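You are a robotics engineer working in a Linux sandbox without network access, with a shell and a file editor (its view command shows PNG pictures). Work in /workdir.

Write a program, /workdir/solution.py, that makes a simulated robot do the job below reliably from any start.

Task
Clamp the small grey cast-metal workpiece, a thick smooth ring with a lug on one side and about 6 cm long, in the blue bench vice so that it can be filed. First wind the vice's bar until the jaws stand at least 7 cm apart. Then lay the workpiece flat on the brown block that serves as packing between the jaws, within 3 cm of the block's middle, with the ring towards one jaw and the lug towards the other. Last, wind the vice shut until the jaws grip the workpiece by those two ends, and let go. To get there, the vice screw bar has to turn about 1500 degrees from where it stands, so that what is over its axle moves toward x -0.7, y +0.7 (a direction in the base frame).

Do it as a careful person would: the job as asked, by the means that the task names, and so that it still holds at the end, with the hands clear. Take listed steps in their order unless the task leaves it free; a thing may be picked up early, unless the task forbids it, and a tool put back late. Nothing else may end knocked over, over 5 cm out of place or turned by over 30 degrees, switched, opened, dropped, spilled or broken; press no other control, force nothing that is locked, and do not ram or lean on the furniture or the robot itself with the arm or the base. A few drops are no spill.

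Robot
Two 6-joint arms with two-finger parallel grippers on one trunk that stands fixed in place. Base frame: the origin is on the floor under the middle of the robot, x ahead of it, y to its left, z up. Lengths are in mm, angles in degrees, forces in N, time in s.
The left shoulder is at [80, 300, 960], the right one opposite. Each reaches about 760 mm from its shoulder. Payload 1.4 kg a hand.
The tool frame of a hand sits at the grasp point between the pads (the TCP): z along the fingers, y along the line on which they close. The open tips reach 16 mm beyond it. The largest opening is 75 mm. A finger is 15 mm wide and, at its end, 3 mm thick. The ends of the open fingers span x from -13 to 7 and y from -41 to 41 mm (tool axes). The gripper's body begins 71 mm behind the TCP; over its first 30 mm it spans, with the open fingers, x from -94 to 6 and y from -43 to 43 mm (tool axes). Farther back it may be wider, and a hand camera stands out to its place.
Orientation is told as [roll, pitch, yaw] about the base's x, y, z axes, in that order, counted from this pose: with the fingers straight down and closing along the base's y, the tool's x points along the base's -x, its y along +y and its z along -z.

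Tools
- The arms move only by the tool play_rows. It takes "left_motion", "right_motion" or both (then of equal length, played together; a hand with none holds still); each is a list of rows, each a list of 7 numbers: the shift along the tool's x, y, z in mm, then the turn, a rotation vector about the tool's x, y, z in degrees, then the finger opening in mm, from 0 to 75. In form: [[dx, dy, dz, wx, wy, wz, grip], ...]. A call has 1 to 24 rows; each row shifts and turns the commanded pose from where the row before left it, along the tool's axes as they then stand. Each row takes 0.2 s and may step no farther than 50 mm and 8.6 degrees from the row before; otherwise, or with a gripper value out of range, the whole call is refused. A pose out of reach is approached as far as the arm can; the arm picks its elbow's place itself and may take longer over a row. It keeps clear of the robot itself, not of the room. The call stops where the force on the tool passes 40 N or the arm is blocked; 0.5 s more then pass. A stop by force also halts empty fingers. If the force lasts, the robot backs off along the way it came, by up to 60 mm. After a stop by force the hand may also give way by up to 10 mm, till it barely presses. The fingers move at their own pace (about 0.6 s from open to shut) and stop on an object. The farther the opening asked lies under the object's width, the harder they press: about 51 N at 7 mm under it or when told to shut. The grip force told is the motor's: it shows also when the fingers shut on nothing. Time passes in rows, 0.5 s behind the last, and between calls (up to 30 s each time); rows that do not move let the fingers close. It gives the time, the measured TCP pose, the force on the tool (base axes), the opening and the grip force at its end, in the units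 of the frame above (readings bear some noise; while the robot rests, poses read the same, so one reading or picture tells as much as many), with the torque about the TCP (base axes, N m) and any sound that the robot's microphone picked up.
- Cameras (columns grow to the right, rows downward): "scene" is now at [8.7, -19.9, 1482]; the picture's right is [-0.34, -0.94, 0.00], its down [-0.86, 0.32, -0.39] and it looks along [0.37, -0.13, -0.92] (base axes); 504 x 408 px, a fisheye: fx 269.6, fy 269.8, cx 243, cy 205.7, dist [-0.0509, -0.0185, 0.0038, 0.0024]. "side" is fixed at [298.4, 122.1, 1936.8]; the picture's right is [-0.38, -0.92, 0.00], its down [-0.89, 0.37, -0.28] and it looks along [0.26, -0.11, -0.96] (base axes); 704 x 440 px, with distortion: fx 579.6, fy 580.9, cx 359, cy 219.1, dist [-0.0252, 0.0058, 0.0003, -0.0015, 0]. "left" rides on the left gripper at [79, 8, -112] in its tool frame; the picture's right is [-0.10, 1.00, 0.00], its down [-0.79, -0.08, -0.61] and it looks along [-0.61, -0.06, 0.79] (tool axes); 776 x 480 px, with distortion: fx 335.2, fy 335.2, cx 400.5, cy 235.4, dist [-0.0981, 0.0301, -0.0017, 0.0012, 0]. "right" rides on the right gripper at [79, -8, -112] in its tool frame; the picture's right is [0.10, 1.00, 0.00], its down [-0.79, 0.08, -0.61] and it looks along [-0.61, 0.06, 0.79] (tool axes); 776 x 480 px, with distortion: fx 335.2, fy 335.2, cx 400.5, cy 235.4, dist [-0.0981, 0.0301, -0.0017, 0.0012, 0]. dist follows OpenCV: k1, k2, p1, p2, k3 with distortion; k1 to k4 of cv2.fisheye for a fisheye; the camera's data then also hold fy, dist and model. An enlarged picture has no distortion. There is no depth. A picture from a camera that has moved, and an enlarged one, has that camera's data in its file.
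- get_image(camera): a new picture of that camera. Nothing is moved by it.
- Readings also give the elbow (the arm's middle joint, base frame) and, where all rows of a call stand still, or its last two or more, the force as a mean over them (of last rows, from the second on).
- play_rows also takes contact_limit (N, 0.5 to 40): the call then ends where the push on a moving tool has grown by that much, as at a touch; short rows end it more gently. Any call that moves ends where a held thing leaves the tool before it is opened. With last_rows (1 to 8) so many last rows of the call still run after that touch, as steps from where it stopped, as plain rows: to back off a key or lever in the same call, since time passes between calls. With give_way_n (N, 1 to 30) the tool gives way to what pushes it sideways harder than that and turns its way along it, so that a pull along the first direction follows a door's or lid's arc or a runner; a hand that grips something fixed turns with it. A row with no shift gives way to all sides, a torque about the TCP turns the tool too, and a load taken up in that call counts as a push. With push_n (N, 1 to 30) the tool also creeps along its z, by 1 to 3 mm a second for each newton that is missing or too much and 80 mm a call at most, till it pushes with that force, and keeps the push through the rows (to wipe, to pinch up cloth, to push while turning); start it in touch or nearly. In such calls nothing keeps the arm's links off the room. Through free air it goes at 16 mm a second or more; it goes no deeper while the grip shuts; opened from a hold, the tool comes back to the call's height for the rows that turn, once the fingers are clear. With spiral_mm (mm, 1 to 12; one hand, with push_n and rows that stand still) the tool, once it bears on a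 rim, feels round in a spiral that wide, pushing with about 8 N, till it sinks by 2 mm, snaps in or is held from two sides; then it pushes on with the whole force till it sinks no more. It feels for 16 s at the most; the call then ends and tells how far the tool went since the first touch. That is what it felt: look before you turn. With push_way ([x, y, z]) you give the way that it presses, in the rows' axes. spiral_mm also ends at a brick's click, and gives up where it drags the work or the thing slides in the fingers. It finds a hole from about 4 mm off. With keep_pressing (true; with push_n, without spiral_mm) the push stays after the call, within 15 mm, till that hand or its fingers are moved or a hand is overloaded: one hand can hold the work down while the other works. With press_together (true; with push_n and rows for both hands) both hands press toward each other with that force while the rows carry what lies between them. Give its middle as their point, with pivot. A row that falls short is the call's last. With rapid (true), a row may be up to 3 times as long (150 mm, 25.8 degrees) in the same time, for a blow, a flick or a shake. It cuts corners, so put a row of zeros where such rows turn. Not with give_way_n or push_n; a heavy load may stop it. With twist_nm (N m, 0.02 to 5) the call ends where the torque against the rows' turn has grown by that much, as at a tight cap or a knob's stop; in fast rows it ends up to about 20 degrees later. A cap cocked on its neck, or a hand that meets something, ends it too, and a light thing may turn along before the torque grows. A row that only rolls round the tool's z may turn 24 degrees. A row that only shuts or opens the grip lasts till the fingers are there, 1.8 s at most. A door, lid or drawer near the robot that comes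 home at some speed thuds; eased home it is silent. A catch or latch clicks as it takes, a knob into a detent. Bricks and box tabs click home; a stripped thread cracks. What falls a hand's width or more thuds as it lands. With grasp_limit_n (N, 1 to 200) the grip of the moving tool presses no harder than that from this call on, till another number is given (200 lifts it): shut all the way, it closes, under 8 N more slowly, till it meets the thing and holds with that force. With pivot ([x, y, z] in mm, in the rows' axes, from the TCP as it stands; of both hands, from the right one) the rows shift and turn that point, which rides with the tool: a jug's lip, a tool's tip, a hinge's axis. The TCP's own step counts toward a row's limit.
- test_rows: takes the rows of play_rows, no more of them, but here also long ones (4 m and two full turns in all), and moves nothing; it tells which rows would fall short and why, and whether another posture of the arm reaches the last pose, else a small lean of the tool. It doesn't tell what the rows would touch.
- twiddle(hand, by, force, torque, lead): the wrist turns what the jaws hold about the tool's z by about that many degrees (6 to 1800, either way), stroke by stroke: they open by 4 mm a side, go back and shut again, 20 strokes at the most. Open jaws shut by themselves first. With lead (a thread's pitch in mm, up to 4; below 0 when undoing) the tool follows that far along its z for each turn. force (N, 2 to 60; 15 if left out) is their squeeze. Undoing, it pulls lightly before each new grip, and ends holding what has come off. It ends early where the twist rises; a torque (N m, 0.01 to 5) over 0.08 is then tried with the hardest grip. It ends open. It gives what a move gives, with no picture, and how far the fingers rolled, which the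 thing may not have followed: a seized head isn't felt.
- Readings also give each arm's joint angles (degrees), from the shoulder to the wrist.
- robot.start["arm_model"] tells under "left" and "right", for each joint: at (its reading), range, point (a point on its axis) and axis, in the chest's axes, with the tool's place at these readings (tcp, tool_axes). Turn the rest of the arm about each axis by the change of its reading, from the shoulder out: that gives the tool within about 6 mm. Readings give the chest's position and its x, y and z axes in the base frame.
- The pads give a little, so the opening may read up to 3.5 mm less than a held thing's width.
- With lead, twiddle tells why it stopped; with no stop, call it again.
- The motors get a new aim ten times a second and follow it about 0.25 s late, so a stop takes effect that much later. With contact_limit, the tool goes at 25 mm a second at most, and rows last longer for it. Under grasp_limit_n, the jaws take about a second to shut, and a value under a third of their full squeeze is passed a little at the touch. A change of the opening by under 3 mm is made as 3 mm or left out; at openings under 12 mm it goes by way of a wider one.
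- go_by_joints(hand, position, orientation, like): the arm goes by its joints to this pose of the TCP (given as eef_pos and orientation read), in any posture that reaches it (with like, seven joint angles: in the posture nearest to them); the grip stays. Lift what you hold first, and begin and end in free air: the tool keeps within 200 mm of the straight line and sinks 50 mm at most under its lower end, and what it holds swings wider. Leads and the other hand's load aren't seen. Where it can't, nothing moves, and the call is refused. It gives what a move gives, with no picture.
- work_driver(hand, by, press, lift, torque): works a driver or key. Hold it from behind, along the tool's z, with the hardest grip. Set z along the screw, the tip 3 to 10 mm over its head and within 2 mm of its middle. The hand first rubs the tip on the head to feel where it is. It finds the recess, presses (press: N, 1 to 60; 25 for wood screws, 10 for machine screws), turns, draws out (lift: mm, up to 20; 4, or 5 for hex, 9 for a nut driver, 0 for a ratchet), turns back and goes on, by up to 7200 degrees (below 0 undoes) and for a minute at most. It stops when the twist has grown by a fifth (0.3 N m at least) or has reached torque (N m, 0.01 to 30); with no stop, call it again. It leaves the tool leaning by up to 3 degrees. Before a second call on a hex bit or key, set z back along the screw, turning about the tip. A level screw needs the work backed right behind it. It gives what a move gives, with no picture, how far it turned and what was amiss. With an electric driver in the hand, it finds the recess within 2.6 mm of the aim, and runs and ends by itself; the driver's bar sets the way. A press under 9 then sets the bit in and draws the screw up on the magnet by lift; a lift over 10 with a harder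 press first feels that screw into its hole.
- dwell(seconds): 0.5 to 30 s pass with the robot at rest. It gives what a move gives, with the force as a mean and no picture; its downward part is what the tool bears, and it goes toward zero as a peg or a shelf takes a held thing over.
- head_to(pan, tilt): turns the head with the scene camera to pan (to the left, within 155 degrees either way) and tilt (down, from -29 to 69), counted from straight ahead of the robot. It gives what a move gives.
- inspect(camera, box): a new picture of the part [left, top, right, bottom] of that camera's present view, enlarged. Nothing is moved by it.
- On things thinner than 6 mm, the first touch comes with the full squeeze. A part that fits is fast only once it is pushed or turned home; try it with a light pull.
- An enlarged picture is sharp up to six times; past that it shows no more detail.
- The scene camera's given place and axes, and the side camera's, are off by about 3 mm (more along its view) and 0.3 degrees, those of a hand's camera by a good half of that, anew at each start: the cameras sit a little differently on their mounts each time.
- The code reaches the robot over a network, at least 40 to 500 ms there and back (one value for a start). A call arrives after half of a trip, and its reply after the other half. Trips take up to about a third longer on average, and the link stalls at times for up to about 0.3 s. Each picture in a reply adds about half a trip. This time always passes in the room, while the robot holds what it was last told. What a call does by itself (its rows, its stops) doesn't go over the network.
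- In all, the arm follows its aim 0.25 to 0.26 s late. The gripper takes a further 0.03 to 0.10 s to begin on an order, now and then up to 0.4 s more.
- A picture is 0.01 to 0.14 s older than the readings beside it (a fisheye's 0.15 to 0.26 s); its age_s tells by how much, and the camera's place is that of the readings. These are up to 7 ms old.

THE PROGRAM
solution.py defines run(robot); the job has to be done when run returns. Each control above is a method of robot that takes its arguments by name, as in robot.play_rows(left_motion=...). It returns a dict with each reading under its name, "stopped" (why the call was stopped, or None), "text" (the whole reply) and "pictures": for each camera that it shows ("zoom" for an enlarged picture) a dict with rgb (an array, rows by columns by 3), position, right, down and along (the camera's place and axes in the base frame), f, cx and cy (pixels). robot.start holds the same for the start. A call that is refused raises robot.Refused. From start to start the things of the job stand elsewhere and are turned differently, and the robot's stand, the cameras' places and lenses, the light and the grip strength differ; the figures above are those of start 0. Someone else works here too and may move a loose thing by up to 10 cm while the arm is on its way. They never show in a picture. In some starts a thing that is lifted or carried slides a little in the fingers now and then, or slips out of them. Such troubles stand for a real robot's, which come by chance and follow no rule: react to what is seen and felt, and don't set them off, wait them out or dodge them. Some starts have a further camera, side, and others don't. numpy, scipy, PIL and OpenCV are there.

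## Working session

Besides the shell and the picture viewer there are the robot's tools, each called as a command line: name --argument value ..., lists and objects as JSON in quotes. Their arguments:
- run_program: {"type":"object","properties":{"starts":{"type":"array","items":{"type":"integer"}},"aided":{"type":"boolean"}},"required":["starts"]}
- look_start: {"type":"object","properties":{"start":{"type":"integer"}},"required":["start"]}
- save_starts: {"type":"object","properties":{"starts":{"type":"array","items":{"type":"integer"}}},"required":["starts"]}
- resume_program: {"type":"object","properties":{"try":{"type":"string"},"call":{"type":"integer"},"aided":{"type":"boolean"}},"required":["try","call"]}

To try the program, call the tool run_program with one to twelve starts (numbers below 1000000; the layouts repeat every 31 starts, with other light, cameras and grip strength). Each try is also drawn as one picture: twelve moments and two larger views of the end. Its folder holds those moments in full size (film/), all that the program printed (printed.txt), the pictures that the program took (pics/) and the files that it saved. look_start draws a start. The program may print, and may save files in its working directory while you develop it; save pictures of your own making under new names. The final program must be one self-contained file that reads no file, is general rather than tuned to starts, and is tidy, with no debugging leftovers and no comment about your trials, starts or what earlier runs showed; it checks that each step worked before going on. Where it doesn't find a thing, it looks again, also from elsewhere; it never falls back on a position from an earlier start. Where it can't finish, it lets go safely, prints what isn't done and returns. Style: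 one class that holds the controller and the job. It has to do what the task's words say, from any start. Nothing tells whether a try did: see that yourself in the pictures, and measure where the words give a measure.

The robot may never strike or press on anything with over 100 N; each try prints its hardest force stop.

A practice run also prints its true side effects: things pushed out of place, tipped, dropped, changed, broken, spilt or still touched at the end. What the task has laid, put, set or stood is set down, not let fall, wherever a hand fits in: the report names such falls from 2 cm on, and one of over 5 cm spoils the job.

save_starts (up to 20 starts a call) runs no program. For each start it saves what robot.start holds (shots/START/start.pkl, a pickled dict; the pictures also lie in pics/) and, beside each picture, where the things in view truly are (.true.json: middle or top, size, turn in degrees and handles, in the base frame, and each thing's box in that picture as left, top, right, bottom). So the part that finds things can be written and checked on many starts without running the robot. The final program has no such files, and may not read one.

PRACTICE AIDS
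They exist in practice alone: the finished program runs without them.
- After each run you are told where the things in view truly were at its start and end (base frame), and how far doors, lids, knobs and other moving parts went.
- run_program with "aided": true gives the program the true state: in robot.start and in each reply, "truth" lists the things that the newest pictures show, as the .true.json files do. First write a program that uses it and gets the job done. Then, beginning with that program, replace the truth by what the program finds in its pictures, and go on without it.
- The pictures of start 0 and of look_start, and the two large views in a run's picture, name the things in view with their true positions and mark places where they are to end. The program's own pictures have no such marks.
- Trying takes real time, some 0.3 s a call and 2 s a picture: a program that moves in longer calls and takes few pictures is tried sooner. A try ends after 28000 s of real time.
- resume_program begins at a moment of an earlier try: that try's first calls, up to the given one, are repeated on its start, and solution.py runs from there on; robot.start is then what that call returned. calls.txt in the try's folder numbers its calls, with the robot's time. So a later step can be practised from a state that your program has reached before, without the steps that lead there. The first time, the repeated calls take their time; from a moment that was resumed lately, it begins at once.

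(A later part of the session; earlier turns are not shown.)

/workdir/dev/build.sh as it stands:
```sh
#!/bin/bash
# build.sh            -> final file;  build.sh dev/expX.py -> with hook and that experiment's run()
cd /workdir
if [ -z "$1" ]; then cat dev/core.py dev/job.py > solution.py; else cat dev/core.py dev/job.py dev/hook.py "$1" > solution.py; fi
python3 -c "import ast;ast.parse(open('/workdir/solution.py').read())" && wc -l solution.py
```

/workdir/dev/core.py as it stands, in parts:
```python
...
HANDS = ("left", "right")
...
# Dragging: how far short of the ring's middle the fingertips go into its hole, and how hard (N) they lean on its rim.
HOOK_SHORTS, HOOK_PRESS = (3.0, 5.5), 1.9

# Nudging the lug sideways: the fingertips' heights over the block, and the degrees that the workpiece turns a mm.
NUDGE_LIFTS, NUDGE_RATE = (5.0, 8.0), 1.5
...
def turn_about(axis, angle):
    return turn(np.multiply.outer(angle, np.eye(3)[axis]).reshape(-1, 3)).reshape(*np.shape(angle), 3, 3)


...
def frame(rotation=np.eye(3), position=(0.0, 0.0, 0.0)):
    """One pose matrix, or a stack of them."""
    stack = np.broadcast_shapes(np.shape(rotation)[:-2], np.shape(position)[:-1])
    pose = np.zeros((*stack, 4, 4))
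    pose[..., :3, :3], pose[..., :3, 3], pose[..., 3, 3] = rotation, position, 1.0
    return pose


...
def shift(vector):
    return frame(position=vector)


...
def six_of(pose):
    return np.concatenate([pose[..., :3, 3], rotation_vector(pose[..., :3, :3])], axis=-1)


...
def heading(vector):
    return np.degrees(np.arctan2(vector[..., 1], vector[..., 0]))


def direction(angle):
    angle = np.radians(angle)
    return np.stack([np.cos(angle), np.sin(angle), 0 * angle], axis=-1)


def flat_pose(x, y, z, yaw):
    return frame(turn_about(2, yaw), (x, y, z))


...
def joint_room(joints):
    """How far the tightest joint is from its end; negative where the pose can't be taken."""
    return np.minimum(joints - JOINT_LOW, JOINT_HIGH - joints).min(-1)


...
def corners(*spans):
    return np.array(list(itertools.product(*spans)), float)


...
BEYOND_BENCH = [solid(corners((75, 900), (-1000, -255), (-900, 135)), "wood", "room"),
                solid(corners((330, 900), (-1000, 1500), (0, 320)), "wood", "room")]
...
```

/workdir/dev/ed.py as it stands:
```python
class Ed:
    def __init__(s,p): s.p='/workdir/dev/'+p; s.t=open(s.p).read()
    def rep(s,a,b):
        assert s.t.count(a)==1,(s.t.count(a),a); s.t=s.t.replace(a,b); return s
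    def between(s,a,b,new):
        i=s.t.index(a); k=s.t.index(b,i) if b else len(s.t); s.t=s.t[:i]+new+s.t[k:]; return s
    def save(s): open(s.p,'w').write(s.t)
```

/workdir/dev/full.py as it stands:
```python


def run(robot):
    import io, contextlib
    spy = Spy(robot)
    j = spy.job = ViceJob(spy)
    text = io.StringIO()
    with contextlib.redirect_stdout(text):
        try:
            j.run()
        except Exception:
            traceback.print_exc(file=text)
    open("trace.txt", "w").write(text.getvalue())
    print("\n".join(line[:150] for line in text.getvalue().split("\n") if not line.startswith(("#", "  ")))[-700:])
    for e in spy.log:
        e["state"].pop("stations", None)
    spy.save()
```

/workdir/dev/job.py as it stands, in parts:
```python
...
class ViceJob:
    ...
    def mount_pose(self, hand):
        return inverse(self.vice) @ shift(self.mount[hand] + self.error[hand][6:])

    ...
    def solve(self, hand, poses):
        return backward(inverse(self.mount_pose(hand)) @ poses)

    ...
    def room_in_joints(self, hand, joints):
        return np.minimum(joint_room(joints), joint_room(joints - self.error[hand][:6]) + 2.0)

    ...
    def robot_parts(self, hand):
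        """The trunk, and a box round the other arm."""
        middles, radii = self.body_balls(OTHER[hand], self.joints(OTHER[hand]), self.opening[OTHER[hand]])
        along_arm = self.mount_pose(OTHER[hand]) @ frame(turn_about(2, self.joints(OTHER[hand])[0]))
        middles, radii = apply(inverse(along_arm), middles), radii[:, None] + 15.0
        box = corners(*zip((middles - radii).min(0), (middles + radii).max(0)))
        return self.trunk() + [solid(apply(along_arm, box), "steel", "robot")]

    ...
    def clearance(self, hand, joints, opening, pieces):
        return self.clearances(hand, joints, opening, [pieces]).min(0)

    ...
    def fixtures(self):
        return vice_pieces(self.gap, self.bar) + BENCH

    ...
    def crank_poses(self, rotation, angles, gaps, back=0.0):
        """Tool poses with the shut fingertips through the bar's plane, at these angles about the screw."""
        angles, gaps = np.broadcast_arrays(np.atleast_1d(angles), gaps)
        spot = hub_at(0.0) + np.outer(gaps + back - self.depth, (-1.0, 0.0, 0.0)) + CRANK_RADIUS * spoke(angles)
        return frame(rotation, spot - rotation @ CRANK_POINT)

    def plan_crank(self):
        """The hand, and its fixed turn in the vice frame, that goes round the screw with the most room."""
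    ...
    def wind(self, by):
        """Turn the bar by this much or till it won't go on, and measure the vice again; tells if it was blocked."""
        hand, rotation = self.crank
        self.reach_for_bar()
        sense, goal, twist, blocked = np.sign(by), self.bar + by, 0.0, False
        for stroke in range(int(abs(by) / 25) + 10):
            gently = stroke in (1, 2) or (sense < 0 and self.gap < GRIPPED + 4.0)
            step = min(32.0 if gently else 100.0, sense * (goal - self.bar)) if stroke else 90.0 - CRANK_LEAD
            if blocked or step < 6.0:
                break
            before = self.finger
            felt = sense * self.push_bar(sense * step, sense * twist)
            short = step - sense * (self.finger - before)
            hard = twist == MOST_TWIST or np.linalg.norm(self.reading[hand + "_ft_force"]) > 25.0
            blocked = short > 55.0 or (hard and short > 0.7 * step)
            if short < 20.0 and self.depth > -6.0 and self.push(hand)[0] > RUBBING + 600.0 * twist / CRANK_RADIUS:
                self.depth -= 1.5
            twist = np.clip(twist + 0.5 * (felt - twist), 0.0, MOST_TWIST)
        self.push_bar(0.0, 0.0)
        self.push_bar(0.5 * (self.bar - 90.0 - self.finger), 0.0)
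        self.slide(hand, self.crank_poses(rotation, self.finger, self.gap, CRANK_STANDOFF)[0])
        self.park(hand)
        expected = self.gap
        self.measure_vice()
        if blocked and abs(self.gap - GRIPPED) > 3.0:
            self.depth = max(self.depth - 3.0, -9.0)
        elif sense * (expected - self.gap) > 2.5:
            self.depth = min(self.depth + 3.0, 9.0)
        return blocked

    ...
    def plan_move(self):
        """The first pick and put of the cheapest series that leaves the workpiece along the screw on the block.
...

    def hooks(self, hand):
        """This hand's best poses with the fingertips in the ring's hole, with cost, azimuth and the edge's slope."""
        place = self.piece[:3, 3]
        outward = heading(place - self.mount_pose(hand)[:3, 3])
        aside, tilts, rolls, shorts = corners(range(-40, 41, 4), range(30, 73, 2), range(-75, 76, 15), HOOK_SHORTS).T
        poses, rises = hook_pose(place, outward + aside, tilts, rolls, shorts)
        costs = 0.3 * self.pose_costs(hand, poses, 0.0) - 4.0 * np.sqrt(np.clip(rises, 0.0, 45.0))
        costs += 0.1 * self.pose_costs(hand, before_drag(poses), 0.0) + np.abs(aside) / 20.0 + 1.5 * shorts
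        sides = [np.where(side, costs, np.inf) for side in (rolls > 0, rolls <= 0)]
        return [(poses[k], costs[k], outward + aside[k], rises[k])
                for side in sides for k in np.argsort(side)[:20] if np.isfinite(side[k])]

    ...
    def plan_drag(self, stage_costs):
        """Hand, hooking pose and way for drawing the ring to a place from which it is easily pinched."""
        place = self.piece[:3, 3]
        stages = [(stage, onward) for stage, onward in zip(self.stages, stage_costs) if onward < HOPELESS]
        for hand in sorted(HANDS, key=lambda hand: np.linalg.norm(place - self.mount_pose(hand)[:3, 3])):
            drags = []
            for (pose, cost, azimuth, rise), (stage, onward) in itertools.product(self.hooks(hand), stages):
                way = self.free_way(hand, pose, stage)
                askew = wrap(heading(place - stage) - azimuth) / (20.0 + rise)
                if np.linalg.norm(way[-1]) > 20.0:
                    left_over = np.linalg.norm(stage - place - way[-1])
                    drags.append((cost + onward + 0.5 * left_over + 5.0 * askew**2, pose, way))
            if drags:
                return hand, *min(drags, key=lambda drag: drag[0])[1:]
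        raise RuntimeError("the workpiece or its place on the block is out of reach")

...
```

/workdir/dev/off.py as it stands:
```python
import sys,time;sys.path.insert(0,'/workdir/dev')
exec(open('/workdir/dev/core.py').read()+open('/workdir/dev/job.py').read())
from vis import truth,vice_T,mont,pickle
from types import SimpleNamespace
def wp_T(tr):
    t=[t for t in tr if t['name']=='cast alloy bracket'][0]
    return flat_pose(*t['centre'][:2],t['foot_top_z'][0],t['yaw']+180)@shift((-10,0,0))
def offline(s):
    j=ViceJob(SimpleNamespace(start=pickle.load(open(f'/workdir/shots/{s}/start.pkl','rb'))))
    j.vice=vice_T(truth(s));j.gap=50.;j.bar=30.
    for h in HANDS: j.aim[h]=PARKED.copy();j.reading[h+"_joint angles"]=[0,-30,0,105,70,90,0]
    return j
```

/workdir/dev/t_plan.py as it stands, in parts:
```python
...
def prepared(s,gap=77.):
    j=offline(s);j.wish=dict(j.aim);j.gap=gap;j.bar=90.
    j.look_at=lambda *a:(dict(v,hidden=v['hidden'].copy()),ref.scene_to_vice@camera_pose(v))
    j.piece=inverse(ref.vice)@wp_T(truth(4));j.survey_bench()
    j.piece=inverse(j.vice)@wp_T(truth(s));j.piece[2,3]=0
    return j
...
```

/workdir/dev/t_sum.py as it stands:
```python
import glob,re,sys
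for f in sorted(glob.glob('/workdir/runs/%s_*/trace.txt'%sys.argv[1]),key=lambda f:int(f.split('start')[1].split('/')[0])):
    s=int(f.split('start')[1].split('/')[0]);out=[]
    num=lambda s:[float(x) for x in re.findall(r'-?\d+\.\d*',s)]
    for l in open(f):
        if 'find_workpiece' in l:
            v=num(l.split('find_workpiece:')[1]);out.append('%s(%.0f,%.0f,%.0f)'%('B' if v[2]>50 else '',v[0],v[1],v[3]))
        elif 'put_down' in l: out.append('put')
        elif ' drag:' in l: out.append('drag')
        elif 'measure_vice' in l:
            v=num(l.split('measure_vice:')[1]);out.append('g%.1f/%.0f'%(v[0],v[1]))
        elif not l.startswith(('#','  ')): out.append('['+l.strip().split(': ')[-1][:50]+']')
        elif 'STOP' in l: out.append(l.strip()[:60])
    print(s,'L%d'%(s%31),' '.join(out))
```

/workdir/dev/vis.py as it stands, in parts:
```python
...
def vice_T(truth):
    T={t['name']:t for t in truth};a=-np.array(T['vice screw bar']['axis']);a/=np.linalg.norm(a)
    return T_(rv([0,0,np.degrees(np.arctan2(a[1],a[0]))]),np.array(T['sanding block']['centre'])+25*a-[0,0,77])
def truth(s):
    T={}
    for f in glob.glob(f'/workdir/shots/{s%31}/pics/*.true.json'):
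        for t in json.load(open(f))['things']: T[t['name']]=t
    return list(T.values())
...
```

```bash
cd /workdir/dev && export OMP_NUM_THREADS=1 && cat > t_l4.py <<'EOF'
from off import *
import glob
np.set_printoptions(precision=1,suppress=True,linewidth=200)
for f in ['/workdir/runs/051_start255258/log.pkl','/workdir/runs/033_start407/log.pkl','/workdir/runs/027_start252/log.pkl','/workdir/runs/024_start35/log.pkl','/workdir/runs/024_start66/log.pkl','/workdir/runs/024_start128/log.pkl']:
    L=pickle.load(open(f,'rb'))
    e=[e for e in L if e['state'].get('piece') is not None][0]
    j=offline(4);vars(j).update(e['state']);j.tried=[];j.clutter=None
    h=j.hooks('left')
    print(f.split('/')[-2],'mount',j.mount['left'],'err',j.error['left'],'vice',six_of(j.vice),'piece',j.piece[:3,3],'dist %.1f'%np.linalg.norm(j.piece[:3,3]-j.mount_pose('left')[:3,3]),len(h))
    for p,c,a,r in h[:3]:
        q=j.solve('left',p)
        print('    cost %.1f rise %.0f tilt %.0f'%(c,r,np.degrees(np.arccos(-p[2,2]))),q,'room',j.room_in_joints('left',q),'clear',j.clearance('left',q,0.0,j.fixtures()+BEYOND_BENCH+j.robot_parts('left')))
EOF
python3 t_l4.py; grep -n "def hand_balls" -A28 core.py; grep -n "def hand_hulls" -A22 core.py
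```

```text
051_start255258 mount [ 59.9 300.  959.9] err [-0.5 -0.4  0.7 -0.5  0.8  3.6 -4.8  0.6  3.4] vice [595.8 -73.  872.7   0.    0.   -0.3] piece [217.1 163.6   0. ] dist 792.5 0
033_start407 mount [ 60.  300.  959.8] err [-0.5 -0.1  0.8 -0.2  0.2  3.1 -4.5 -0.5  0.8] vice [595.6 -69.7 864.8   0.    0.   -0. ] piece [217.  163.5   0. ] dist 790.5 4
    cost 10.3 rise 0 tilt 72 [-16.2  83.7  22.7   1.9  10.4  78.4] room 0.9339549445016324 clear 5.222564220428467
    cost 10.4 rise 0 tilt 72 [-15.   83.4  23.3   2.   15.4  80.1] room 1.5805069208517253 clear 5.222564220428467
    cost 10.3 rise 0 tilt 72 [-14.2  83.7  22.7   1.9 -10.4 -78.4] room 0.9339549445013482 clear 5.222564220428467
027_start252 mount [ 60.  300.1 960.1] err [-0.5 -0.   0.7 -0.3  0.6  3.  -3.8 -1.2  0.3] vice [593.3 -71.9 866.5   0.    0.   -0.1] piece [216.6 163.3   0. ] dist 787.6 13
    cost 6.4 rise 0 tilt 72 [-16.5  83.2  23.4   1.7  10.4  78.4] room 1.6287311408067247 clear 5.217252731323242
    cost 6.6 rise 0 tilt 72 [-15.3  82.8  24.1   1.8  15.3  80.1] room 2.3629499650277204 clear 5.217252731323242
    cost 9.6 rise 0 tilt 72 [-16.4  80.7  28.5  -0.9  10.4  78.4] room 6.7561901831999585 clear 5.2225661277771
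024_start35 mount [ 60.1 300.  960.2] err [-0.3  0.1  0.2 -0.5  0.2  3.4 -1.9 -1.7  0.6] vice [600.4 -72.8 868.6   0.    0.   -0.1] piece [216.8 163.4   0. ] dist 792.6 0
024_start66 mount [ 60.1 299.9 960. ] err [-0.4 -0.5  0.7 -0.1  0.5  3.1 -4.  -0.6  4.5] vice [592.7 -68.6 872.1   0.    0.    0.1] piece [217.  163.6   0. ] dist 785.9 23
    cost 5.2 rise 2 tilt 70 [-16.2  82.   23.5   4.8  10.3  78.8] room 1.7968049778235162 clear 8.084317207336426
    cost 5.4 rise 2 tilt 70 [-15.   81.7  24.2   4.9  15.1  80.6] room 2.4205427350147346 clear 8.084317207336426
    cost 6.1 rise 0 tilt 72 [-16.2  81.4  26.6   0.3  10.4  78.4] room 4.844148154413887 clear 5.217255592346191
024_start128 mount [ 59.9 300.1 960.1] err [ 0.   0.2 -0.2 -0.4  1.   3.7  3.4 -1.7  2.1] vice [602.2 -71.8 870.2   0.    0.   -0.4] piece [217.  163.5   0. ] dist 790.6 0
336:def hand_balls(hand, opening):
337-    """The hand as balls in the tool frame: x, y, z, radius. The fingertips may come nearer to things than the rest."""
338-    balls = []
339-    for z in (16, 10, 4, -4, -12, -21, -31, -44, -56):
340-        back, thickness = finger_section(z)
341-        for x in np.linspace(back, 6.5, 2 + int(-back / 18)):
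342-            balls += [(x, side * (opening / 2 + y), z, np.interp(z, (-40, 10), (0, -3)))
343-                      for side in (-1, 1) for y in (0, thickness)]
344-    body = [corners((-94, -60, -27, 7), (-43, -14, 14, 43), (-62, -88)), carriage(opening, 1), carriage(opening, -1)]
345-    balls += [(*point, 0) for point in np.vstack(body)]
346-    balls += [(-44, 0, -105, 32), (-44, 0, -135, 32), (-44, 0, -166, 48), (-88, 0, -100, 18)]
347-    balls += [(x, 0, -128, 7) for x in (5, 25, 45, 62)] + [(85.5, -8 * MIRROR[hand], -120.5, 13)]
348-    return np.array(balls, float)
349-
350-
351-def hand_hulls(opening):
352-    """Point sets whose hulls cover the fingers and the gripper's body, in the tool frame."""
353-    hulls = [corners((-95, 8), (-44, 44), (-92, -56)), carriage(opening, 1), carriage(opening, -1)]
354-    for side, levels in itertools.product((-1, 1), ((16, -16), (-16, -31), (-31, -44, -66))):
355-        hulls.append(np.vstack([corners((finger_section(z)[0], 7),
356-                                        side * (opening / 2 + np.array([0, finger_section(z)[1]])), (z,))
357-                                for z in levels]))
358-    return hulls
359-
360-
361-# ------------------------------------------------------------------------------------ vision
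362-
363-def camera_pose(picture):
364-    left, _, right = np.linalg.svd(np.array([picture["right"], picture["down"], picture["along"]]).T)
351:def hand_hulls(opening):
352-    """Point sets whose hulls cover the fingers and the gripper's body, in the tool frame."""
353-    hulls = [corners((-95, 8), (-44, 44), (-92, -56)), carriage(opening, 1), carriage(opening, -1)]
354-    for side, levels in itertools.product((-1, 1), ((16, -16), (-16, -31), (-31, -44, -66))):
355-        hulls.append(np.vstack([corners((finger_section(z)[0], 7),
356-                                        side * (opening / 2 + np.array([0, finger_section(z)[1]])), (z,))
357-                                for z in levels]))
358-    return hulls
359-
360-
361-# ------------------------------------------------------------------------------------ vision
362-
363-def camera_pose(picture):
364-    left, _, right = np.linalg.svd(np.array([picture["right"], picture["down"], picture["along"]]).T)
365-    return frame(left @ right, picture["position"])
366-
367-
368-def project(picture, points):
369-    """Pixels of points given in the camera's frame."""
370-    depth = np.maximum(points[..., 2], 1.0)
371-    x, y = points[..., 0] / depth, points[..., 1] / depth
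372-    square, k = x * x + y * y, picture.get("dist")
373-    if picture.get("model") == "fisheye":
```

```bash
cd /workdir/dev && cat > /tmp/e2.py <<'EOF'
import sys; sys.path.insert(0,'/workdir/dev')
from ed import Ed
Ed('core.py').rep('''HOOK_SHORTS, HOOK_PRESS = (3.0, 5.5), 1.9
''','''HOOK_SHORTS, HOOK_PRESS = (3.0, 5.5), 1.9
STRETCHES = (0.0, 4.0, 8.0, 12.0)  # how far beyond the arm's reach a ring may seem to lie and still be tried for
''').save()
Ed('job.py').rep('''    def hooks(self, hand):
        """This hand's best poses with the fingertips in the ring's hole, with cost, azimuth and the edge's slope."""
        place = self.piece[:3, 3]
''','''    def hooks(self, hand, place):
        """This hand's best poses with the fingertips in a ring at this place, with cost, azimuth and edge slope."""
''').rep('''        for hand in sorted(HANDS, key=lambda hand: np.linalg.norm(place - self.mount_pose(hand)[:3, 3])):
            drags = []
            for (pose, cost, azimuth, rise), (stage, onward) in itertools.product(self.hooks(hand), stages):
''','''        hands = sorted(HANDS, key=lambda hand: np.linalg.norm(place - self.mount_pose(hand)[:3, 3]))
        for stretch, hand in itertools.product(STRETCHES, hands):
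            beyond, drags = stretch * direction(heading(place - self.mount_pose(hand)[:3, 3])), []
            hooks = self.hooks(hand, place - beyond)
            for (pose, cost, azimuth, rise), (stage, onward) in itertools.product(hooks, stages):
''').rep('''drags.append((cost + onward + 0.5 * left_over + 5.0 * askew**2, pose, way))''','''drags.append((cost + onward + 0.5 * left_over + 5.0 * askew**2, shift(beyond) @ pose, way))''').rep('if blocked or step < 6.0:','if blocked or step < 12.0:').save()
EOF
python3 /tmp/e2.py && cd .. && dev/build.sh /workdir/dev/full.py && for f in runs/049*/trace.txt runs/03[345]*/trace.txt; do echo -n "$(grep -c 'push_bar: by -\?[6-9] \|push_bar: by -\?1[01] ' $f) "; done; cat dev/t_random.py
```

```text
1753 solution.py
7 10 1 42 2 15 1 21 7 2 1 23 0 0 33 0 0 51 51 0 0 13 51 16 0 12 0 0 0 2 0 3 45 0 0 0 0 1 50 5 0 0 1 0 0 12 import t_routes,t_plan
from t_plan import *
plain=t_plan.prepared
seed0,count=int(sys.argv[1]),int(sys.argv[2])
def prepared2(seed):
    rng=np.random.default_rng(seed)
    while True:
        s=rng.integers(31);V=vice_T(truth(s))
        if rng.random()<.4: V=V@shift((*rng.choice([-50,0,0,50],2),0))
        p=np.array([rng.uniform(25,216),rng.uniform(80,250),0]);yaw=rng.uniform(-180,180)
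        P=flat_pose(*p,yaw);pts=apply(P,WORKPIECE_POINTS)
        d=min(np.linalg.norm(apply(V,[p])[0]-(80,y,960)) for y in (300,-300))
        dv=min(np.linalg.norm(V[:3,3]-(80,y,960)) for y in (300,-300))
        if d<735 and dv<700 and V[0,3]>470 and distance_to(vice_pieces(50.),pts).min()>8 and np.linalg.norm(pts[:,:2]-(33,237),axis=1).min()>30 and not ((pts[:,0]>215)&(pts[:,1]>255)).any(): break
    j=offline(0);j.vice=V;j.wish=dict(j.aim);j.gap=77.;j.bar=90.
    j.look_at=lambda *a:(dict(v,hidden=v['hidden'].copy()),ref.scene_to_vice@camera_pose(v))
    j.piece=inverse(ref.vice)@wp_T(truth(4));j.survey_bench();j.piece=P
    print('V',six_of(V)[[0,1,5]],'p',p[:2],'yaw %.0f d %.0f'%(yaw,d),end=' ')
    return j
t_routes.prepared=prepared2
if __name__=='__main__':
  for seed in range(seed0,seed0+count):
    try: t_routes.chain(seed)
    except RuntimeError as e: print('L%d'%seed,'ERROR',e,flush=True)
```

```bash
cd /workdir/dev && cat t_plan.py t_routes.py; nproc; ls /workdir/shots | tr '\n' ' '
```

```text
from off import *
np.set_printoptions(precision=0,suppress=True,linewidth=200)
L=pickle.load(open('/workdir/runs/008_start4/log.pkl','rb'));e=L[-1]
ref=offline(4);vars(ref).update({k:v for k,v in e['state'].items() if k in('vice','scene_to_vice','gap','bar')})
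v=view_of(e['reply']['pictures']['zoom'])
def prepared(s,gap=77.):
    j=offline(s);j.wish=dict(j.aim);j.gap=gap;j.bar=90.
    j.look_at=lambda *a:(dict(v,hidden=v['hidden'].copy()),ref.scene_to_vice@camera_pose(v))
    j.piece=inverse(ref.vice)@wp_T(truth(4));j.survey_bench()
    j.piece=inverse(j.vice)@wp_T(truth(s));j.piece[2,3]=0
    return j
def show(st): return '%s %s az%.0f t%.0f l%.0f'%(st.hand[0],st.place,wrap(st.azimuth),st.tilt,st.lift)
if __name__=='__main__':
  for s in [int(a) for a in sys.argv[1:]] or range(31):
    j=prepared(s);t=time.time();out=[]
    print(s,'yaw %.0f'%heading(j.piece[:3,0]),end=' ')
    for k in range(5):
        pick,put,yaw,cost,st=j.plan_move()
        if k==0: print('best stage',j.stages[st.argmin()],st.min().round(),'%.1fs'%(time.time()-t))
        if not np.isfinite(cost):
            print('    none')
            if k: break
            j.piece=flat_pose(*j.stages[st.argmin()],heading(j.piece[:3,0]));continue
        print('    %.0f:'%cost,show(pick),'->',show(put),'yaw',yaw)
        j.piece=flat_pose(*put.place,yaw)
        if put.place[2] and yaw%180==0: break
from t_plan import *
def ideal(j):
    def move(hand,path,speed=40,opening=None,rest=0):
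        q=np.atleast_2d(path)[-1];j.wish[hand]=j.aim[hand]=q
        a=q*(MIRROR[hand],1,1,1,MIRROR[hand],MIRROR[hand])+(0,0,0,0,90,0)
        j.reading[hand+'_joint angles']=[a[0],a[1],0,*a[2:]]
    j.move=move;j.adrift=set();j.notes=[]
    plain=j.route
    def route(hand,goal):
        t=time.process_time()
        try: way=plain(hand,goal)
        except RuntimeError: j.notes.append('NOWAY');return goal[None]
        t=time.process_time()-t
        way2=np.vstack([j.target(hand),way]);G=j.surroundings(hand);ends=way2[[0,-1]]
        re=j.clearances(hand,ends,j.opening[hand],G)
        leg=np.vstack([np.linspace(a,b,60) for a,b in zip(way2,way2[1:])])
        fe=np.linalg.norm(forward(leg)[:,None,:3,3]-forward(ends)[:,:3,3],axis=2)
        need=np.minimum((re[:,None]-3+.2*fe).min(-1),TRAVEL_ROOM);c=j.clearances(hand,leg,j.opening[hand],G)
        cr=need-c;g=cr.max(1).argmax()
        j.notes.append('%s%d'%(hand[0],len(way))+('e%.0f'%re[0,1] if re[0,1]<15 else '')+(':%.0f(g%d %.0f)'%(cr.max(),g,c[g,cr[g].argmax()]) if cr.max()>2 else '')+(' %.1fs'%t if t>1.5 else ''))
        return way
    j.route=route
def chain(s):
    j=prepared(s);ideal(j)
    for h in HANDS: j.move(h,PARKED);j.opening[h]=0.
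    j.scene={'position':np.array([8.7,-19.9,1482])};j.clear_the_view()
    j.gap=50.;hand,rot=j.crank=j.plan_crank()
    j.swing_clear(OTHER[hand],j.body_balls(hand,j.solve(hand,j.crank_poses(rot,AZIMUTHS,WIDE,CRANK_STANDOFF)),0.)[0].reshape(-1,3),150.)
    iv=np.degrees(np.arctan2(*rot[1:,0]))
    for gap in (50.,77.):
        j.gap=gap
        for a in (iv-50,iv+50): j.travel(hand,j.solve(hand,j.crank_poses(rot,a,gap,CRANK_STANDOFF)[0]))
        j.move(hand,j.solve(hand,j.crank_poses(rot,iv+gap*7,gap,CRANK_STANDOFF)[0]));j.park(hand)
    j.notes.append('|')
    for k in range(5):
        pick,put,yaw,cost,st=j.plan_move()
        if not np.isfinite(cost):
            try: hand,pose,way=j.plan_drag(st)
            except RuntimeError: j.notes.append('NODRAG');break
            j.opening[hand]=0.;j.notes.append('drag')
            j.travel(hand,j.solve(hand,shift(40*UP-70*unit(pose[:3,2]*(1,1,0)))@pose))
            j.move(hand,j.solve(hand,j.raised(hand,shift(way[-1])@pose,CARRY)));j.park(hand);j.piece=shift(way[-1])@j.piece;continue
        hand=pick.hand;pose=pinch_pose(*pick[1:]);j.opening[hand]=AJAR;j.notes.append('[%s>%s %.0f]'%(show(pick),show(put),cost))
        j.travel(hand,j.solve(hand,shift(drawn_back(pose))@pose))
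        j.held[hand]=inverse(pose)@j.piece;j.opening[hand]=0.;j.move(hand,j.solve(hand,j.raised(hand,pose,CARRY)))
        pose=j.setting_pose(put,yaw);j.travel(hand,j.solve(hand,j.raised(hand,pose,CARRY)))
        j.held[hand]=None;j.opening[hand]=AJAR;j.move(hand,j.solve(hand,shift(drawn_back(pose))@pose));j.park(hand)
        j.piece=flat_pose(*put.place,yaw)
        if put.place[2] and yaw%180==0: break
    print('L%d'%s,' '.join(' '.join(j.notes).split('|')[1].split()),'homes',j.home['left'][0],j.home['right'][0],flush=True)
if __name__=='__main__':
    for s in [int(a) for a in sys.argv[1:]] or range(31): chain(s)
2
0 1 10 11 12 13 14 15 16 17 18 19 2 20 21 22 23 24 25 26 27 28 29 3 30 31 32 33 34 35 36 37 38 39 4 5 6 7 8 9 
```

```bash
cd /workdir/dev && export OMP_NUM_THREADS=1 && cat > t_margin.py <<'EOF'
from t_plan import *
def chain(s,err):
    j=prepared(s,76.3);j.piece[0,3]+=2.5
    for h in HANDS: j.error[h][6:]=err
    out=''
    for k in range(6):
        pick,put,yaw,cost,st=j.plan_move()
        if not np.isfinite(cost):
            try: hand,pose,way=j.plan_drag(st)
            except RuntimeError: return out+'NODRAG'
            out+='d%.0f/'%np.linalg.norm(way[-1]);j.piece=shift(way[-1])@j.piece;continue
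        out+='%.0f/'%cost
        j.piece=flat_pose(*put.place,yaw)
        if put.place[2] and yaw%180==0: return out
    return out+'LONG'
for s in range(int(sys.argv[1]),31,2):
    print('L%d'%s,*[chain(s,e) for e in ((0,0,0),(-7,4,5),(-7,-4,-5),(-7,4,-5),(-7,-4,5))],flush=True)
EOF
(timeout 570 python3 t_margin.py 0 > /tmp/m0.txt 2>&1 &  timeout 570 python3 t_margin.py 1 > /tmp/m1.txt 2>&1; wait); cat /tmp/m0.txt /tmp/m1.txt | sort -V
```

```text
L0 53/35/ 54/33/ 56/38/ 55/34/ 53/36/
L1 25/ 26/ 26/ 32/ 25/
L2 55/26/ 60/25/ 64/31/ 63/31/ 62/31/
L3 41/23/ 41/23/ 42/23/ 41/23/ 42/23/
L4 d163/28/ d163/29/ d167/30/ d163/30/ d184/28/
L5 d27/d127/42/ d27/d126/56/35/ d24/d129/56/34/ d24/d129/59/38/ d24/d129/46/
L6 58/27/ 62/28/ 65/38/ 64/35/ 63/30/
L7 65/40/ 67/42/ 74/51/32/ 71/46/ 71/45/
L8 65/36/ 74/36/ 75/36/ 77/37/ 65/35/
L9 29/ 30/ 30/ 31/ 29/
L10 29/ 31/ 34/ 32/ 33/
L11 54/36/ 55/30/ 59/34/ 56/30/ 53/35/
L12 23/ 23/ 24/ 23/ 23/
L13 20/ 20/ 20/ 20/ 20/
L14 40/21/ 41/21/ 41/21/ 42/21/ 40/21/
L15 21/ 21/ 22/ 22/ 21/
L16 d85/50/28/ d85/51/28/ d85/52/25/ d85/51/29/ d85/51/25/
L17 d32/62/41/ d129/61/43/ d129/81/62/ d129/79/61/ d129/64/45/
L18 63/ 67/ 67/ 123/102/67/38/ 64/
L19 19/ 19/ 20/ 20/ 19/
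L20 d77/25/ d77/25/ d77/25/ d77/25/ d77/25/
L21 d116/37/ d151/32/ d116/39/ d151/37/ d116/37/
L22 25/ 27/ 27/ 30/ 25/
L23 d107/25/ d107/25/ d107/26/ d107/27/ d107/25/
L24 66/40/ 74/43/ 93/64/ 92/61/ 75/47/
L25 49/ d70/55/30/ d70/56/ d70/56/30/ d70/35/
L26 50/28/ 52/29/ 53/27/ 53/27/ 52/27/
L27 53/28/ 54/28/ 55/29/ 54/29/ 54/29/
L28 85/64/ 79/58/ 95/73/39/ 95/73/39/ 80/59/
L29 d91/36/ d170/42/ d170/56/ d170/44/ d91/35/
L30 68/28/ 74/28/ 74/27/ d41/51/29/ 72/26/
```

run_program --starts '[255258,128,35,624,655,686,717,748]' --aided true

```text
start 255258: the program ran to its end; ended at 215 s after 133 calls; force stops 0; side effects: none; picture: runs/052_start255258/film.png
truly, at the start (base frame, mm): vice screw bar middle [475.0, -70.0, 914.0], turned to 3000.0 degrees (shut 0.0, open 200.0); cast alloy bracket middle [806.0, 86.0, 877.0], turned 48.0 degrees; sanding block middle [572.0, -70.0, 945.0], turned -90.0 degrees; front wheel axle middle [630.0, 259.0, 878.0], turned 0.0 degrees; axle nut middle [630.0, 167.0, 878.0], turned 0.0 degrees; vice jaw middle [550.0, -70.0, 938.0], slid to 50.0 (shut 0.0, open 80.0); greasy drive sprocket middle [690.0, 260.0, 873.0], turned -90.0 degrees
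truly, at the end (base frame, mm): vice screw bar middle [466.0, -70.0, 914.0], turned to 3532.7 degrees (shut 0.0, open 200.0); cast alloy bracket middle [569.0, -70.0, 969.0], turned 0.0 degrees; sanding block middle [563.0, -70.0, 945.0], turned -90.0 degrees; front wheel axle middle [630.0, 259.0, 878.0], turned 0.0 degrees; axle nut middle [630.0, 167.0, 878.0], turned 0.0 degrees; vice jaw middle [541.0, -70.0, 938.0], slid to 58.9 (shut 0.0, open 80.0)
truly, parts that move: vice screw bar turns from 0 (shut) to 200 (open) degrees: 3000 at the start, 3000 to 4483 on the way, 3532.7 at the end; vice jaw slides from 0 (shut) to 80 (open) mm: 50 at the start, 50 to 74.7 on the way, 58.9 at the end; kitchen scale tare button slides from 0 (shut) to 2 (open) mm: -0 at the start, -0 to -0 on the way, -0 at the end; bench grinder switch turns from -7 (shut) to 7 (open) degrees: -7 at the start, -7 to -7 on the way, -7 at the end; bench grinder wheels turns from 0 (shut) to 180 (open) degrees: 0 at the start, 0 to 0 on the way, 0 at the end
The workpiece is clamped in the vice.

start 128: the program ran to its end; ended at 210 s after 136 calls; force stops 0; side effects: none; picture: runs/052_start128/film.png
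truly, at the start (base frame, mm): vice screw bar middle [475.0, -70.0, 914.0], turned to 3000.0 degrees (shut 0.0, open 200.0); cast alloy bracket middle [806.0, 86.0, 877.0], turned 48.0 degrees; sanding block middle [572.0, -70.0, 945.0], turned -90.0 degrees; front wheel axle middle [630.0, 259.0, 878.0], turned 0.0 degrees; axle nut middle [630.0, 167.0, 878.0], turned 0.0 degrees; vice jaw middle [550.0, -70.0, 938.0], slid to 50.0 (shut 0.0, open 80.0); greasy drive sprocket middle [690.0, 260.0, 873.0], turned -90.0 degrees
truly, at the end (base frame, mm): vice screw bar middle [466.0, -70.0, 914.0], turned to 3532.6 degrees (shut 0.0, open 200.0); cast alloy bracket middle [569.0, -73.0, 969.0], turned 0.0 degrees; sanding block middle [563.0, -70.0, 945.0], turned -90.0 degrees; front wheel axle middle [630.0, 259.0, 878.0], turned 0.0 degrees; axle nut middle [630.0, 167.0, 878.0], turned 0.0 degrees; vice jaw middle [541.0, -70.0, 938.0], slid to 58.9 (shut 0.0, open 80.0)
truly, parts that move: vice screw bar turns from 0 (shut) to 200 (open) degrees: 3000 at the start, 3000 to 4477.5 on the way, 3532.6 at the end; vice jaw slides from 0 (shut) to 80 (open) mm: 50 at the start, 50 to 74.6 on the way, 58.9 at the end; kitchen scale tare button slides from 0 (shut) to 2 (open) mm: -0 at the start, -0 to -0 on the way, -0 at the end; bench grinder switch turns from -7 (shut) to 7 (open) degrees: -7 at the start, -7 to -7 on the way, -7 at the end; bench grinder wheels turns from 0 (shut) to 180 (open) degrees: 0 at the start, 0 to 0 on the way, 0 at the end
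The workpiece is clamped in the vice.

start 35: the program ran to its end; ended at 220 s after 132 calls; force stops 0; side effects: none; picture: runs/052_start35/film.png
truly, at the start (base frame, mm): vice screw bar middle [475.0, -70.0, 914.0], turned to 3000.0 degrees (shut 0.0, open 200.0); cast alloy bracket middle [806.0, 86.0, 877.0], turned 48.0 degrees; sanding block middle [572.0, -70.0, 945.0], turned -90.0 degrees; front wheel axle middle [630.0, 259.0, 878.0], turned 0.0 degrees; axle nut middle [630.0, 167.0, 878.0], turned 0.0 degrees; vice jaw middle [550.0, -70.0, 938.0], slid to 50.0 (shut 0.0, open 80.0); greasy drive sprocket middle [690.0, 260.0, 873.0], turned -90.0 degrees
truly, at the end (base frame, mm): vice screw bar middle [466.0, -70.0, 914.0], turned to 3533.2 degrees (shut 0.0, open 200.0); cast alloy bracket middle [569.0, -64.0, 969.0], turned 0.0 degrees; sanding block middle [563.0, -70.0, 945.0], turned -90.0 degrees; front wheel axle middle [630.0, 259.0, 878.0], turned 0.0 degrees; axle nut middle [630.0, 167.0, 878.0], turned 0.0 degrees; vice jaw middle [541.0, -70.0, 938.0], slid to 58.9 (shut 0.0, open 80.0)
truly, parts that move: vice screw bar turns from 0 (shut) to 200 (open) degrees: 3000 at the start, 3000 to 4483 on the way, 3533.2 at the end; vice jaw slides from 0 (shut) to 80 (open) mm: 50 at the start, 50 to 74.7 on the way, 58.9 at the end; kitchen scale tare button slides from 0 (shut) to 2 (open) mm: -0 at the start, -0 to -0 on the way, -0 at the end; bench grinder switch turns from -7 (shut) to 7 (open) degrees: -7 at the start, -7 to -7 on the way, -7 at the end; bench grinder wheels turns from 0 (shut) to 180 (open) degrees: 0 at the start, 0 to 0 on the way, 0 at the end
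The workpiece is clamped in the vice.

start 624: the program ran to its end; ended at 210 s after 134 calls; force stops 0; side effects: none; picture: runs/052_start624/film.png
truly, at the start (base frame, mm): vice screw bar middle [475.0, -70.0, 914.0], turned to 3000.0 degrees (shut 0.0, open 200.0); cast alloy bracket middle [806.0, 86.0, 877.0], turned 48.0 degrees; sanding block middle [572.0, -70.0, 945.0], turned -90.0 degrees; front wheel axle middle [630.0, 259.0, 878.0], turned 0.0 degrees; axle nut middle [630.0, 167.0, 878.0], turned 0.0 degrees; vice jaw middle [550.0, -70.0, 938.0], slid to 50.0 (shut 0.0, open 80.0); greasy drive sprocket middle [690.0, 260.0, 873.0], turned -90.0 degrees
truly, at the end (base frame, mm): vice screw bar middle [466.0, -70.0, 914.0], turned to 3532.5 degrees (shut 0.0, open 200.0); cast alloy bracket middle [569.0, -72.0, 969.0], turned 0.0 degrees; sanding block middle [563.0, -70.0, 945.0], turned -90.0 degrees; front wheel axle middle [630.0, 259.0, 878.0], turned 0.0 degrees; axle nut middle [630.0, 167.0, 878.0], turned 0.0 degrees; vice jaw middle [541.0, -70.0, 938.0], slid to 58.9 (shut 0.0, open 80.0)
truly, parts that move: vice screw bar turns from 0 (shut) to 200 (open) degrees: 3000 at the start, 3000 to 4481.1 on the way, 3532.5 at the end; vice jaw slides from 0 (shut) to 80 (open) mm: 50 at the start, 50 to 74.7 on the way, 58.9 at the end; kitchen scale tare button slides from 0 (shut) to 2 (open) mm: -0 at the start, -0 to -0 on the way, -0 at the end; bench grinder switch turns from -7 (shut) to 7 (open) degrees: -7 at the start, -7 to -7 on the way, -7 at the end; bench grinder wheels turns from 0 (shut) to 180 (open) degrees: 0 at the start, 0 to 0 on the way, 0 at the end
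The workpiece is clamped in the vice.

start 655: the program ran to its end; ended at 214 s after 131 calls; force stops 0; side effects: none; picture: runs/052_start655/film.png
truly, at the start (base frame, mm): vice screw bar middle [475.0, -70.0, 914.0], turned to 3000.0 degrees (shut 0.0, open 200.0); cast alloy bracket middle [806.0, 86.0, 877.0], turned 48.0 degrees; sanding block middle [572.0, -70.0, 945.0], turned -90.0 degrees; front wheel axle middle [630.0, 259.0, 878.0], turned 0.0 degrees; axle nut middle [630.0, 167.0, 878.0], turned 0.0 degrees; vice jaw middle [550.0, -70.0, 938.0], slid to 50.0 (shut 0.0, open 80.0); greasy drive sprocket middle [690.0, 260.0, 873.0], turned -90.0 degrees
truly, at the end (base frame, mm): vice screw bar middle [466.0, -70.0, 914.0], turned to 3532.8 degrees (shut 0.0, open 200.0); cast alloy bracket middle [569.0, -72.0, 969.0], turned 0.0 degrees; sanding block middle [563.0, -70.0, 945.0], turned -90.0 degrees; front wheel axle middle [630.0, 259.0, 878.0], turned 0.0 degrees; axle nut middle [630.0, 167.0, 878.0], turned 0.0 degrees; vice jaw middle [541.0, -70.0, 938.0], slid to 58.9 (shut 0.0, open 80.0)
truly, parts that move: vice screw bar turns from 0 (shut) to 200 (open) degrees: 3000 at the start, 3000 to 4478.1 on the way, 3532.8 at the end; vice jaw slides from 0 (shut) to 80 (open) mm: 50 at the start, 50 to 74.6 on the way, 58.9 at the end; kitchen scale tare button slides from 0 (shut) to 2 (open) mm: -0 at the start, -0 to -0 on the way, -0 at the end; bench grinder switch turns from -7 (shut) to 7 (open) degrees: -7 at the start, -7 to -7 on the way, -7 at the end; bench grinder wheels turns from 0 (shut) to 180 (open) degrees: 0 at the start, 0 to 0 on the way, 0 at the end
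The workpiece is clamped in the vice.

start 686: the program ran to its end; ended at 213 s after 135 calls; force stops 0; side effects: none; picture: runs/052_start686/film.png
truly, at the start (base frame, mm): vice screw bar middle [475.0, -70.0, 914.0], turned to 3000.0 degrees (shut 0.0, open 200.0); cast alloy bracket middle [806.0, 86.0, 877.0], turned 48.0 degrees; sanding block middle [572.0, -70.0, 945.0], turned -90.0 degrees; front wheel axle middle [630.0, 259.0, 878.0], turned 0.0 degrees; axle nut middle [630.0, 167.0, 878.0], turned 0.0 degrees; vice jaw middle [550.0, -70.0, 938.0], slid to 50.0 (shut 0.0, open 80.0); greasy drive sprocket middle [690.0, 260.0, 873.0], turned -90.0 degrees
truly, at the end (base frame, mm): vice screw bar middle [466.0, -70.0, 914.0], turned to 3533.2 degrees (shut 0.0, open 200.0); cast alloy bracket middle [569.0, -70.0, 969.0], turned 0.0 degrees; sanding block middle [563.0, -70.0, 945.0], turned -90.0 degrees; front wheel axle middle [630.0, 259.0, 878.0], turned 0.0 degrees; axle nut middle [630.0, 167.0, 878.0], turned 0.0 degrees; vice jaw middle [541.0, -70.0, 938.0], slid to 58.9 (shut 0.0, open 80.0)
truly, parts that move: vice screw bar turns from 0 (shut) to 200 (open) degrees: 3000 at the start, 3000 to 4480.4 on the way, 3533.2 at the end; vice jaw slides from 0 (shut) to 80 (open) mm: 50 at the start, 50 to 74.7 on the way, 58.9 at the end; kitchen scale tare button slides from 0 (shut) to 2 (open) mm: -0 at the start, -0 to -0 on the way, -0 at the end; bench grinder switch turns from -7 (shut) to 7 (open) degrees: -7 at the start, -7 to -7 on the way, -7 at the end; bench grinder wheels turns from 0 (shut) to 180 (open) degrees: 0 at the start, 0 to 0 on the way, 0 at the end
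The workpiece is clamped in the vice.

start 717: the program ran to its end; ended at 226 s after 136 calls; force stops 0; side effects: none; picture: runs/052_start717/film.png
truly, at the start (base frame, mm): vice screw bar middle [475.0, -70.0, 914.0], turned to 3000.0 degrees (shut 0.0, open 200.0); cast alloy bracket middle [806.0, 86.0, 877.0], turned 48.0 degrees; sanding block middle [572.0, -70.0, 945.0], turned -90.0 degrees; front wheel axle middle [630.0, 259.0, 878.0], turned 0.0 degrees; axle nut middle [630.0, 167.0, 878.0], turned 0.0 degrees; vice jaw middle [550.0, -70.0, 938.0], slid to 50.0 (shut 0.0, open 80.0); greasy drive sprocket middle [690.0, 260.0, 873.0], turned -90.0 degrees
truly, at the end (base frame, mm): vice screw bar middle [466.0, -70.0, 914.0], turned to 3532.6 degrees (shut 0.0, open 200.0); cast alloy bracket middle [569.0, -70.0, 969.0], turned 0.0 degrees; sanding block middle [563.0, -70.0, 945.0], turned -90.0 degrees; front wheel axle middle [630.0, 259.0, 878.0], turned 0.0 degrees; axle nut middle [630.0, 167.0, 878.0], turned 0.0 degrees; vice jaw middle [541.0, -70.0, 938.0], slid to 58.9 (shut 0.0, open 80.0)
truly, parts that move: vice screw bar turns from 0 (shut) to 200 (open) degrees: 3000 at the start, 3000 to 4483.6 on the way, 3532.6 at the end; vice jaw slides from 0 (shut) to 80 (open) mm: 50 at the start, 50 to 74.7 on the way, 58.9 at the end; kitchen scale tare button slides from 0 (shut) to 2 (open) mm: -0 at the start, -0 to -0 on the way, -0 at the end; bench grinder switch turns from -7 (shut) to 7 (open) degrees: -7 at the start, -7 to -7 on the way, -7 at the end; bench grinder wheels turns from 0 (shut) to 180 (open) degrees: 0 at the start, 0 to 0 on the way, 0 at the end
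The workpiece is clamped in the vice.

start 748: the program ran to its end; ended at 209 s after 137 calls; force stops 0; side effects: none; picture: runs/052_start748/film.png
truly, at the start (base frame, mm): vice screw bar middle [475.0, -70.0, 914.0], turned to 3000.0 degrees (shut 0.0, open 200.0); cast alloy bracket middle [806.0, 86.0, 877.0], turned 48.0 degrees; sanding block middle [572.0, -70.0, 945.0], turned -90.0 degrees; front wheel axle middle [630.0, 259.0, 878.0], turned 0.0 degrees; axle nut middle [630.0, 167.0, 878.0], turned 0.0 degrees; vice jaw middle [550.0, -70.0, 938.0], slid to 50.0 (shut 0.0, open 80.0); greasy drive sprocket middle [690.0, 260.0, 873.0], turned -90.0 degrees
truly, at the end (base frame, mm): vice screw bar middle [466.0, -70.0, 914.0], turned to 3533.0 degrees (shut 0.0, open 200.0); cast alloy bracket middle [569.0, -74.0, 969.0], turned 0.0 degrees; sanding block middle [563.0, -70.0, 945.0], turned -90.0 degrees; front wheel axle middle [630.0, 259.0, 878.0], turned 0.0 degrees; axle nut middle [630.0, 167.0, 878.0], turned 0.0 degrees; vice jaw middle [541.0, -70.0, 938.0], slid to 58.9 (shut 0.0, open 80.0)
truly, parts that move: vice screw bar turns from 0 (shut) to 200 (open) degrees: 3000 at the start, 3000 to 4478.5 on the way, 3533 at the end; vice jaw slides from 0 (shut) to 80 (open) mm: 50 at the start, 50 to 74.6 on the way, 58.9 at the end; kitchen scale tare button slides from 0 (shut) to 2 (open) mm: -0 at the start, -0 to -0 on the way, -0 at the end; bench grinder switch turns from -7 (shut) to 7 (open) degrees: -7 at the start, -7 to -7 on the way, -7 at the end; bench grinder wheels turns from 0 (shut) to 180 (open) degrees: 0 at the start, 0 to 0 on the way, 0 at the end
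The workpiece is clamped in the vice.
```

```bash
cd /workdir/dev && export OMP_NUM_THREADS=1 && python3 t_sum.py 052 | cut -c1-170 && cat > t_margin2.py <<'EOF'
from off import *
np.set_printoptions(precision=1,suppress=True,linewidth=200)
seen={}
for s in range(31):
    V=vice_T(truth(s));seen.setdefault(tuple(six_of(V).round()[[0,1,5]]),[]).append(s)
for k,(key,ls) in enumerate(seen.items()):
    if k%2!=int(sys.argv[1]): continue
    out=[]
    for e in ((0,0,0,0),(8,5,7,1),(8,-5,-7,-1),(-8,5,-7,1),(-8,-5,7,-1),(8,5,-7,-1),(-8,-5,-7,1)):
        j=offline(ls[0]);j.wish=dict(j.aim);j.vice=shift(e[:3])@j.vice@frame(turn_about(2,e[3]))
        try:
            h,r=j.plan_crank();a,g=corners(np.arange(0,360,30),(48.,80.)).T
            q=j.solve(h,np.vstack([j.crank_poses(r,a,g),j.crank_poses(r,a,g,45.)]))
            out.append('%s%.0f'%(h[0],joint_room(q).min()))
        except RuntimeError: out.append('NONE')
    print(np.array(key),ls,*out,flush=True)
EOF
(timeout 550 python3 t_margin2.py 0 > /tmp/m0.txt 2>&1 &  timeout 550 python3 t_margin2.py 1 > /tmp/m1.txt 2>&1; wait); cat /tmp/m0.txt /tmp/m1.txt
```

```text
35 L4 g76.5/74 (217,164,-133) drag (64,191,-134) put B(-27,6,-178) g60.9/24 g60.9/24 [The workpiece is clamped in the vice.]
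128 L4 g76.8/68 (217,164,-133) drag (60,193,-132) put B(-29,-3,178) g61.1/24 g61.1/22 [The workpiece is clamped in the vice.]
624 L4 g77.0/72 (218,164,-134) drag (60,191,-133) put B(-26,-2,-180) g61.5/24 g61.4/22 [The workpiece is clamped in the vice.]
655 L4 g76.5/69 (217,164,-133) drag (87,186,-133) put B(-29,-1,178) g61.0/24 g61.0/22 [The workpiece is clamped in the vice.]
686 L4 g77.1/69 (217,164,-133) drag (61,194,-133) put B(-28,-0,-176) g61.6/26 g61.6/24 [The workpiece is clamped in the vice.]
717 L4 g77.3/74 (217,164,-133) drag (60,191,-133) put B(-27,0,-179) g61.8/24 g61.8/22 [The workpiece is clamped in the vice.]
748 L4 g76.5/68 (217,164,-133) drag (62,194,-133) put B(-27,-3,176) g60.8/24 g60.8/24 [The workpiece is clamped in the vice.]
255258 L4 g76.8/72 (217,163,-133) drag (80,178,-133) put B(-28,0,178) g61.2/24 g61.1/22 [The workpiece is clamped in the vice.]
[649.  55.  45.] [0, 7] r15 r19 r14 r23 r14 r14 r22
[479. -83. -45.] [2, 28] l13 l13 l14 l11 l13 l12 l13
[597. -70.   0.] [4, 8, 9, 11, 25, 29] l38 l39 l36 l38 l38 l35 l39
[ 597. -120.    0.] [6, 10, 26] l41 l28 l40 l41 l40 l39 l41
[507. 338.  45.] [13] r21 r22 r20 r20 r22 r22 r18
[ 597. -170.    0.] [16, 20, 30] l27 l33 l25 l29 l29 l32 l23
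[597. -20.   0.] [23] l30 l32 l28 l29 l29 l27 l31
[547. -70.   0.] [1, 14] l38 l37 l39 l37 l36 l39 l36
[ 547. -120.    0.] [3, 21, 22] l35 l38 l35 l36 l38 l38 l31
[647. -70.   0.] [5, 18] l19 l21 l18 l18 l19 l17 l20
[ 547. -170.    0.] [12] l25 l35 l24 l27 l37 l31 l34
[507. 267.  45.] [15, 19] r21 r14 r21 r21 r22 r22 r21
[719. -16.  45.] [17, 24] r15 r17 r15 r30 r15 r15 r31
[ 647. -120.    0.] [27] l27 l29 l26 l26 l28 l25 l28
```

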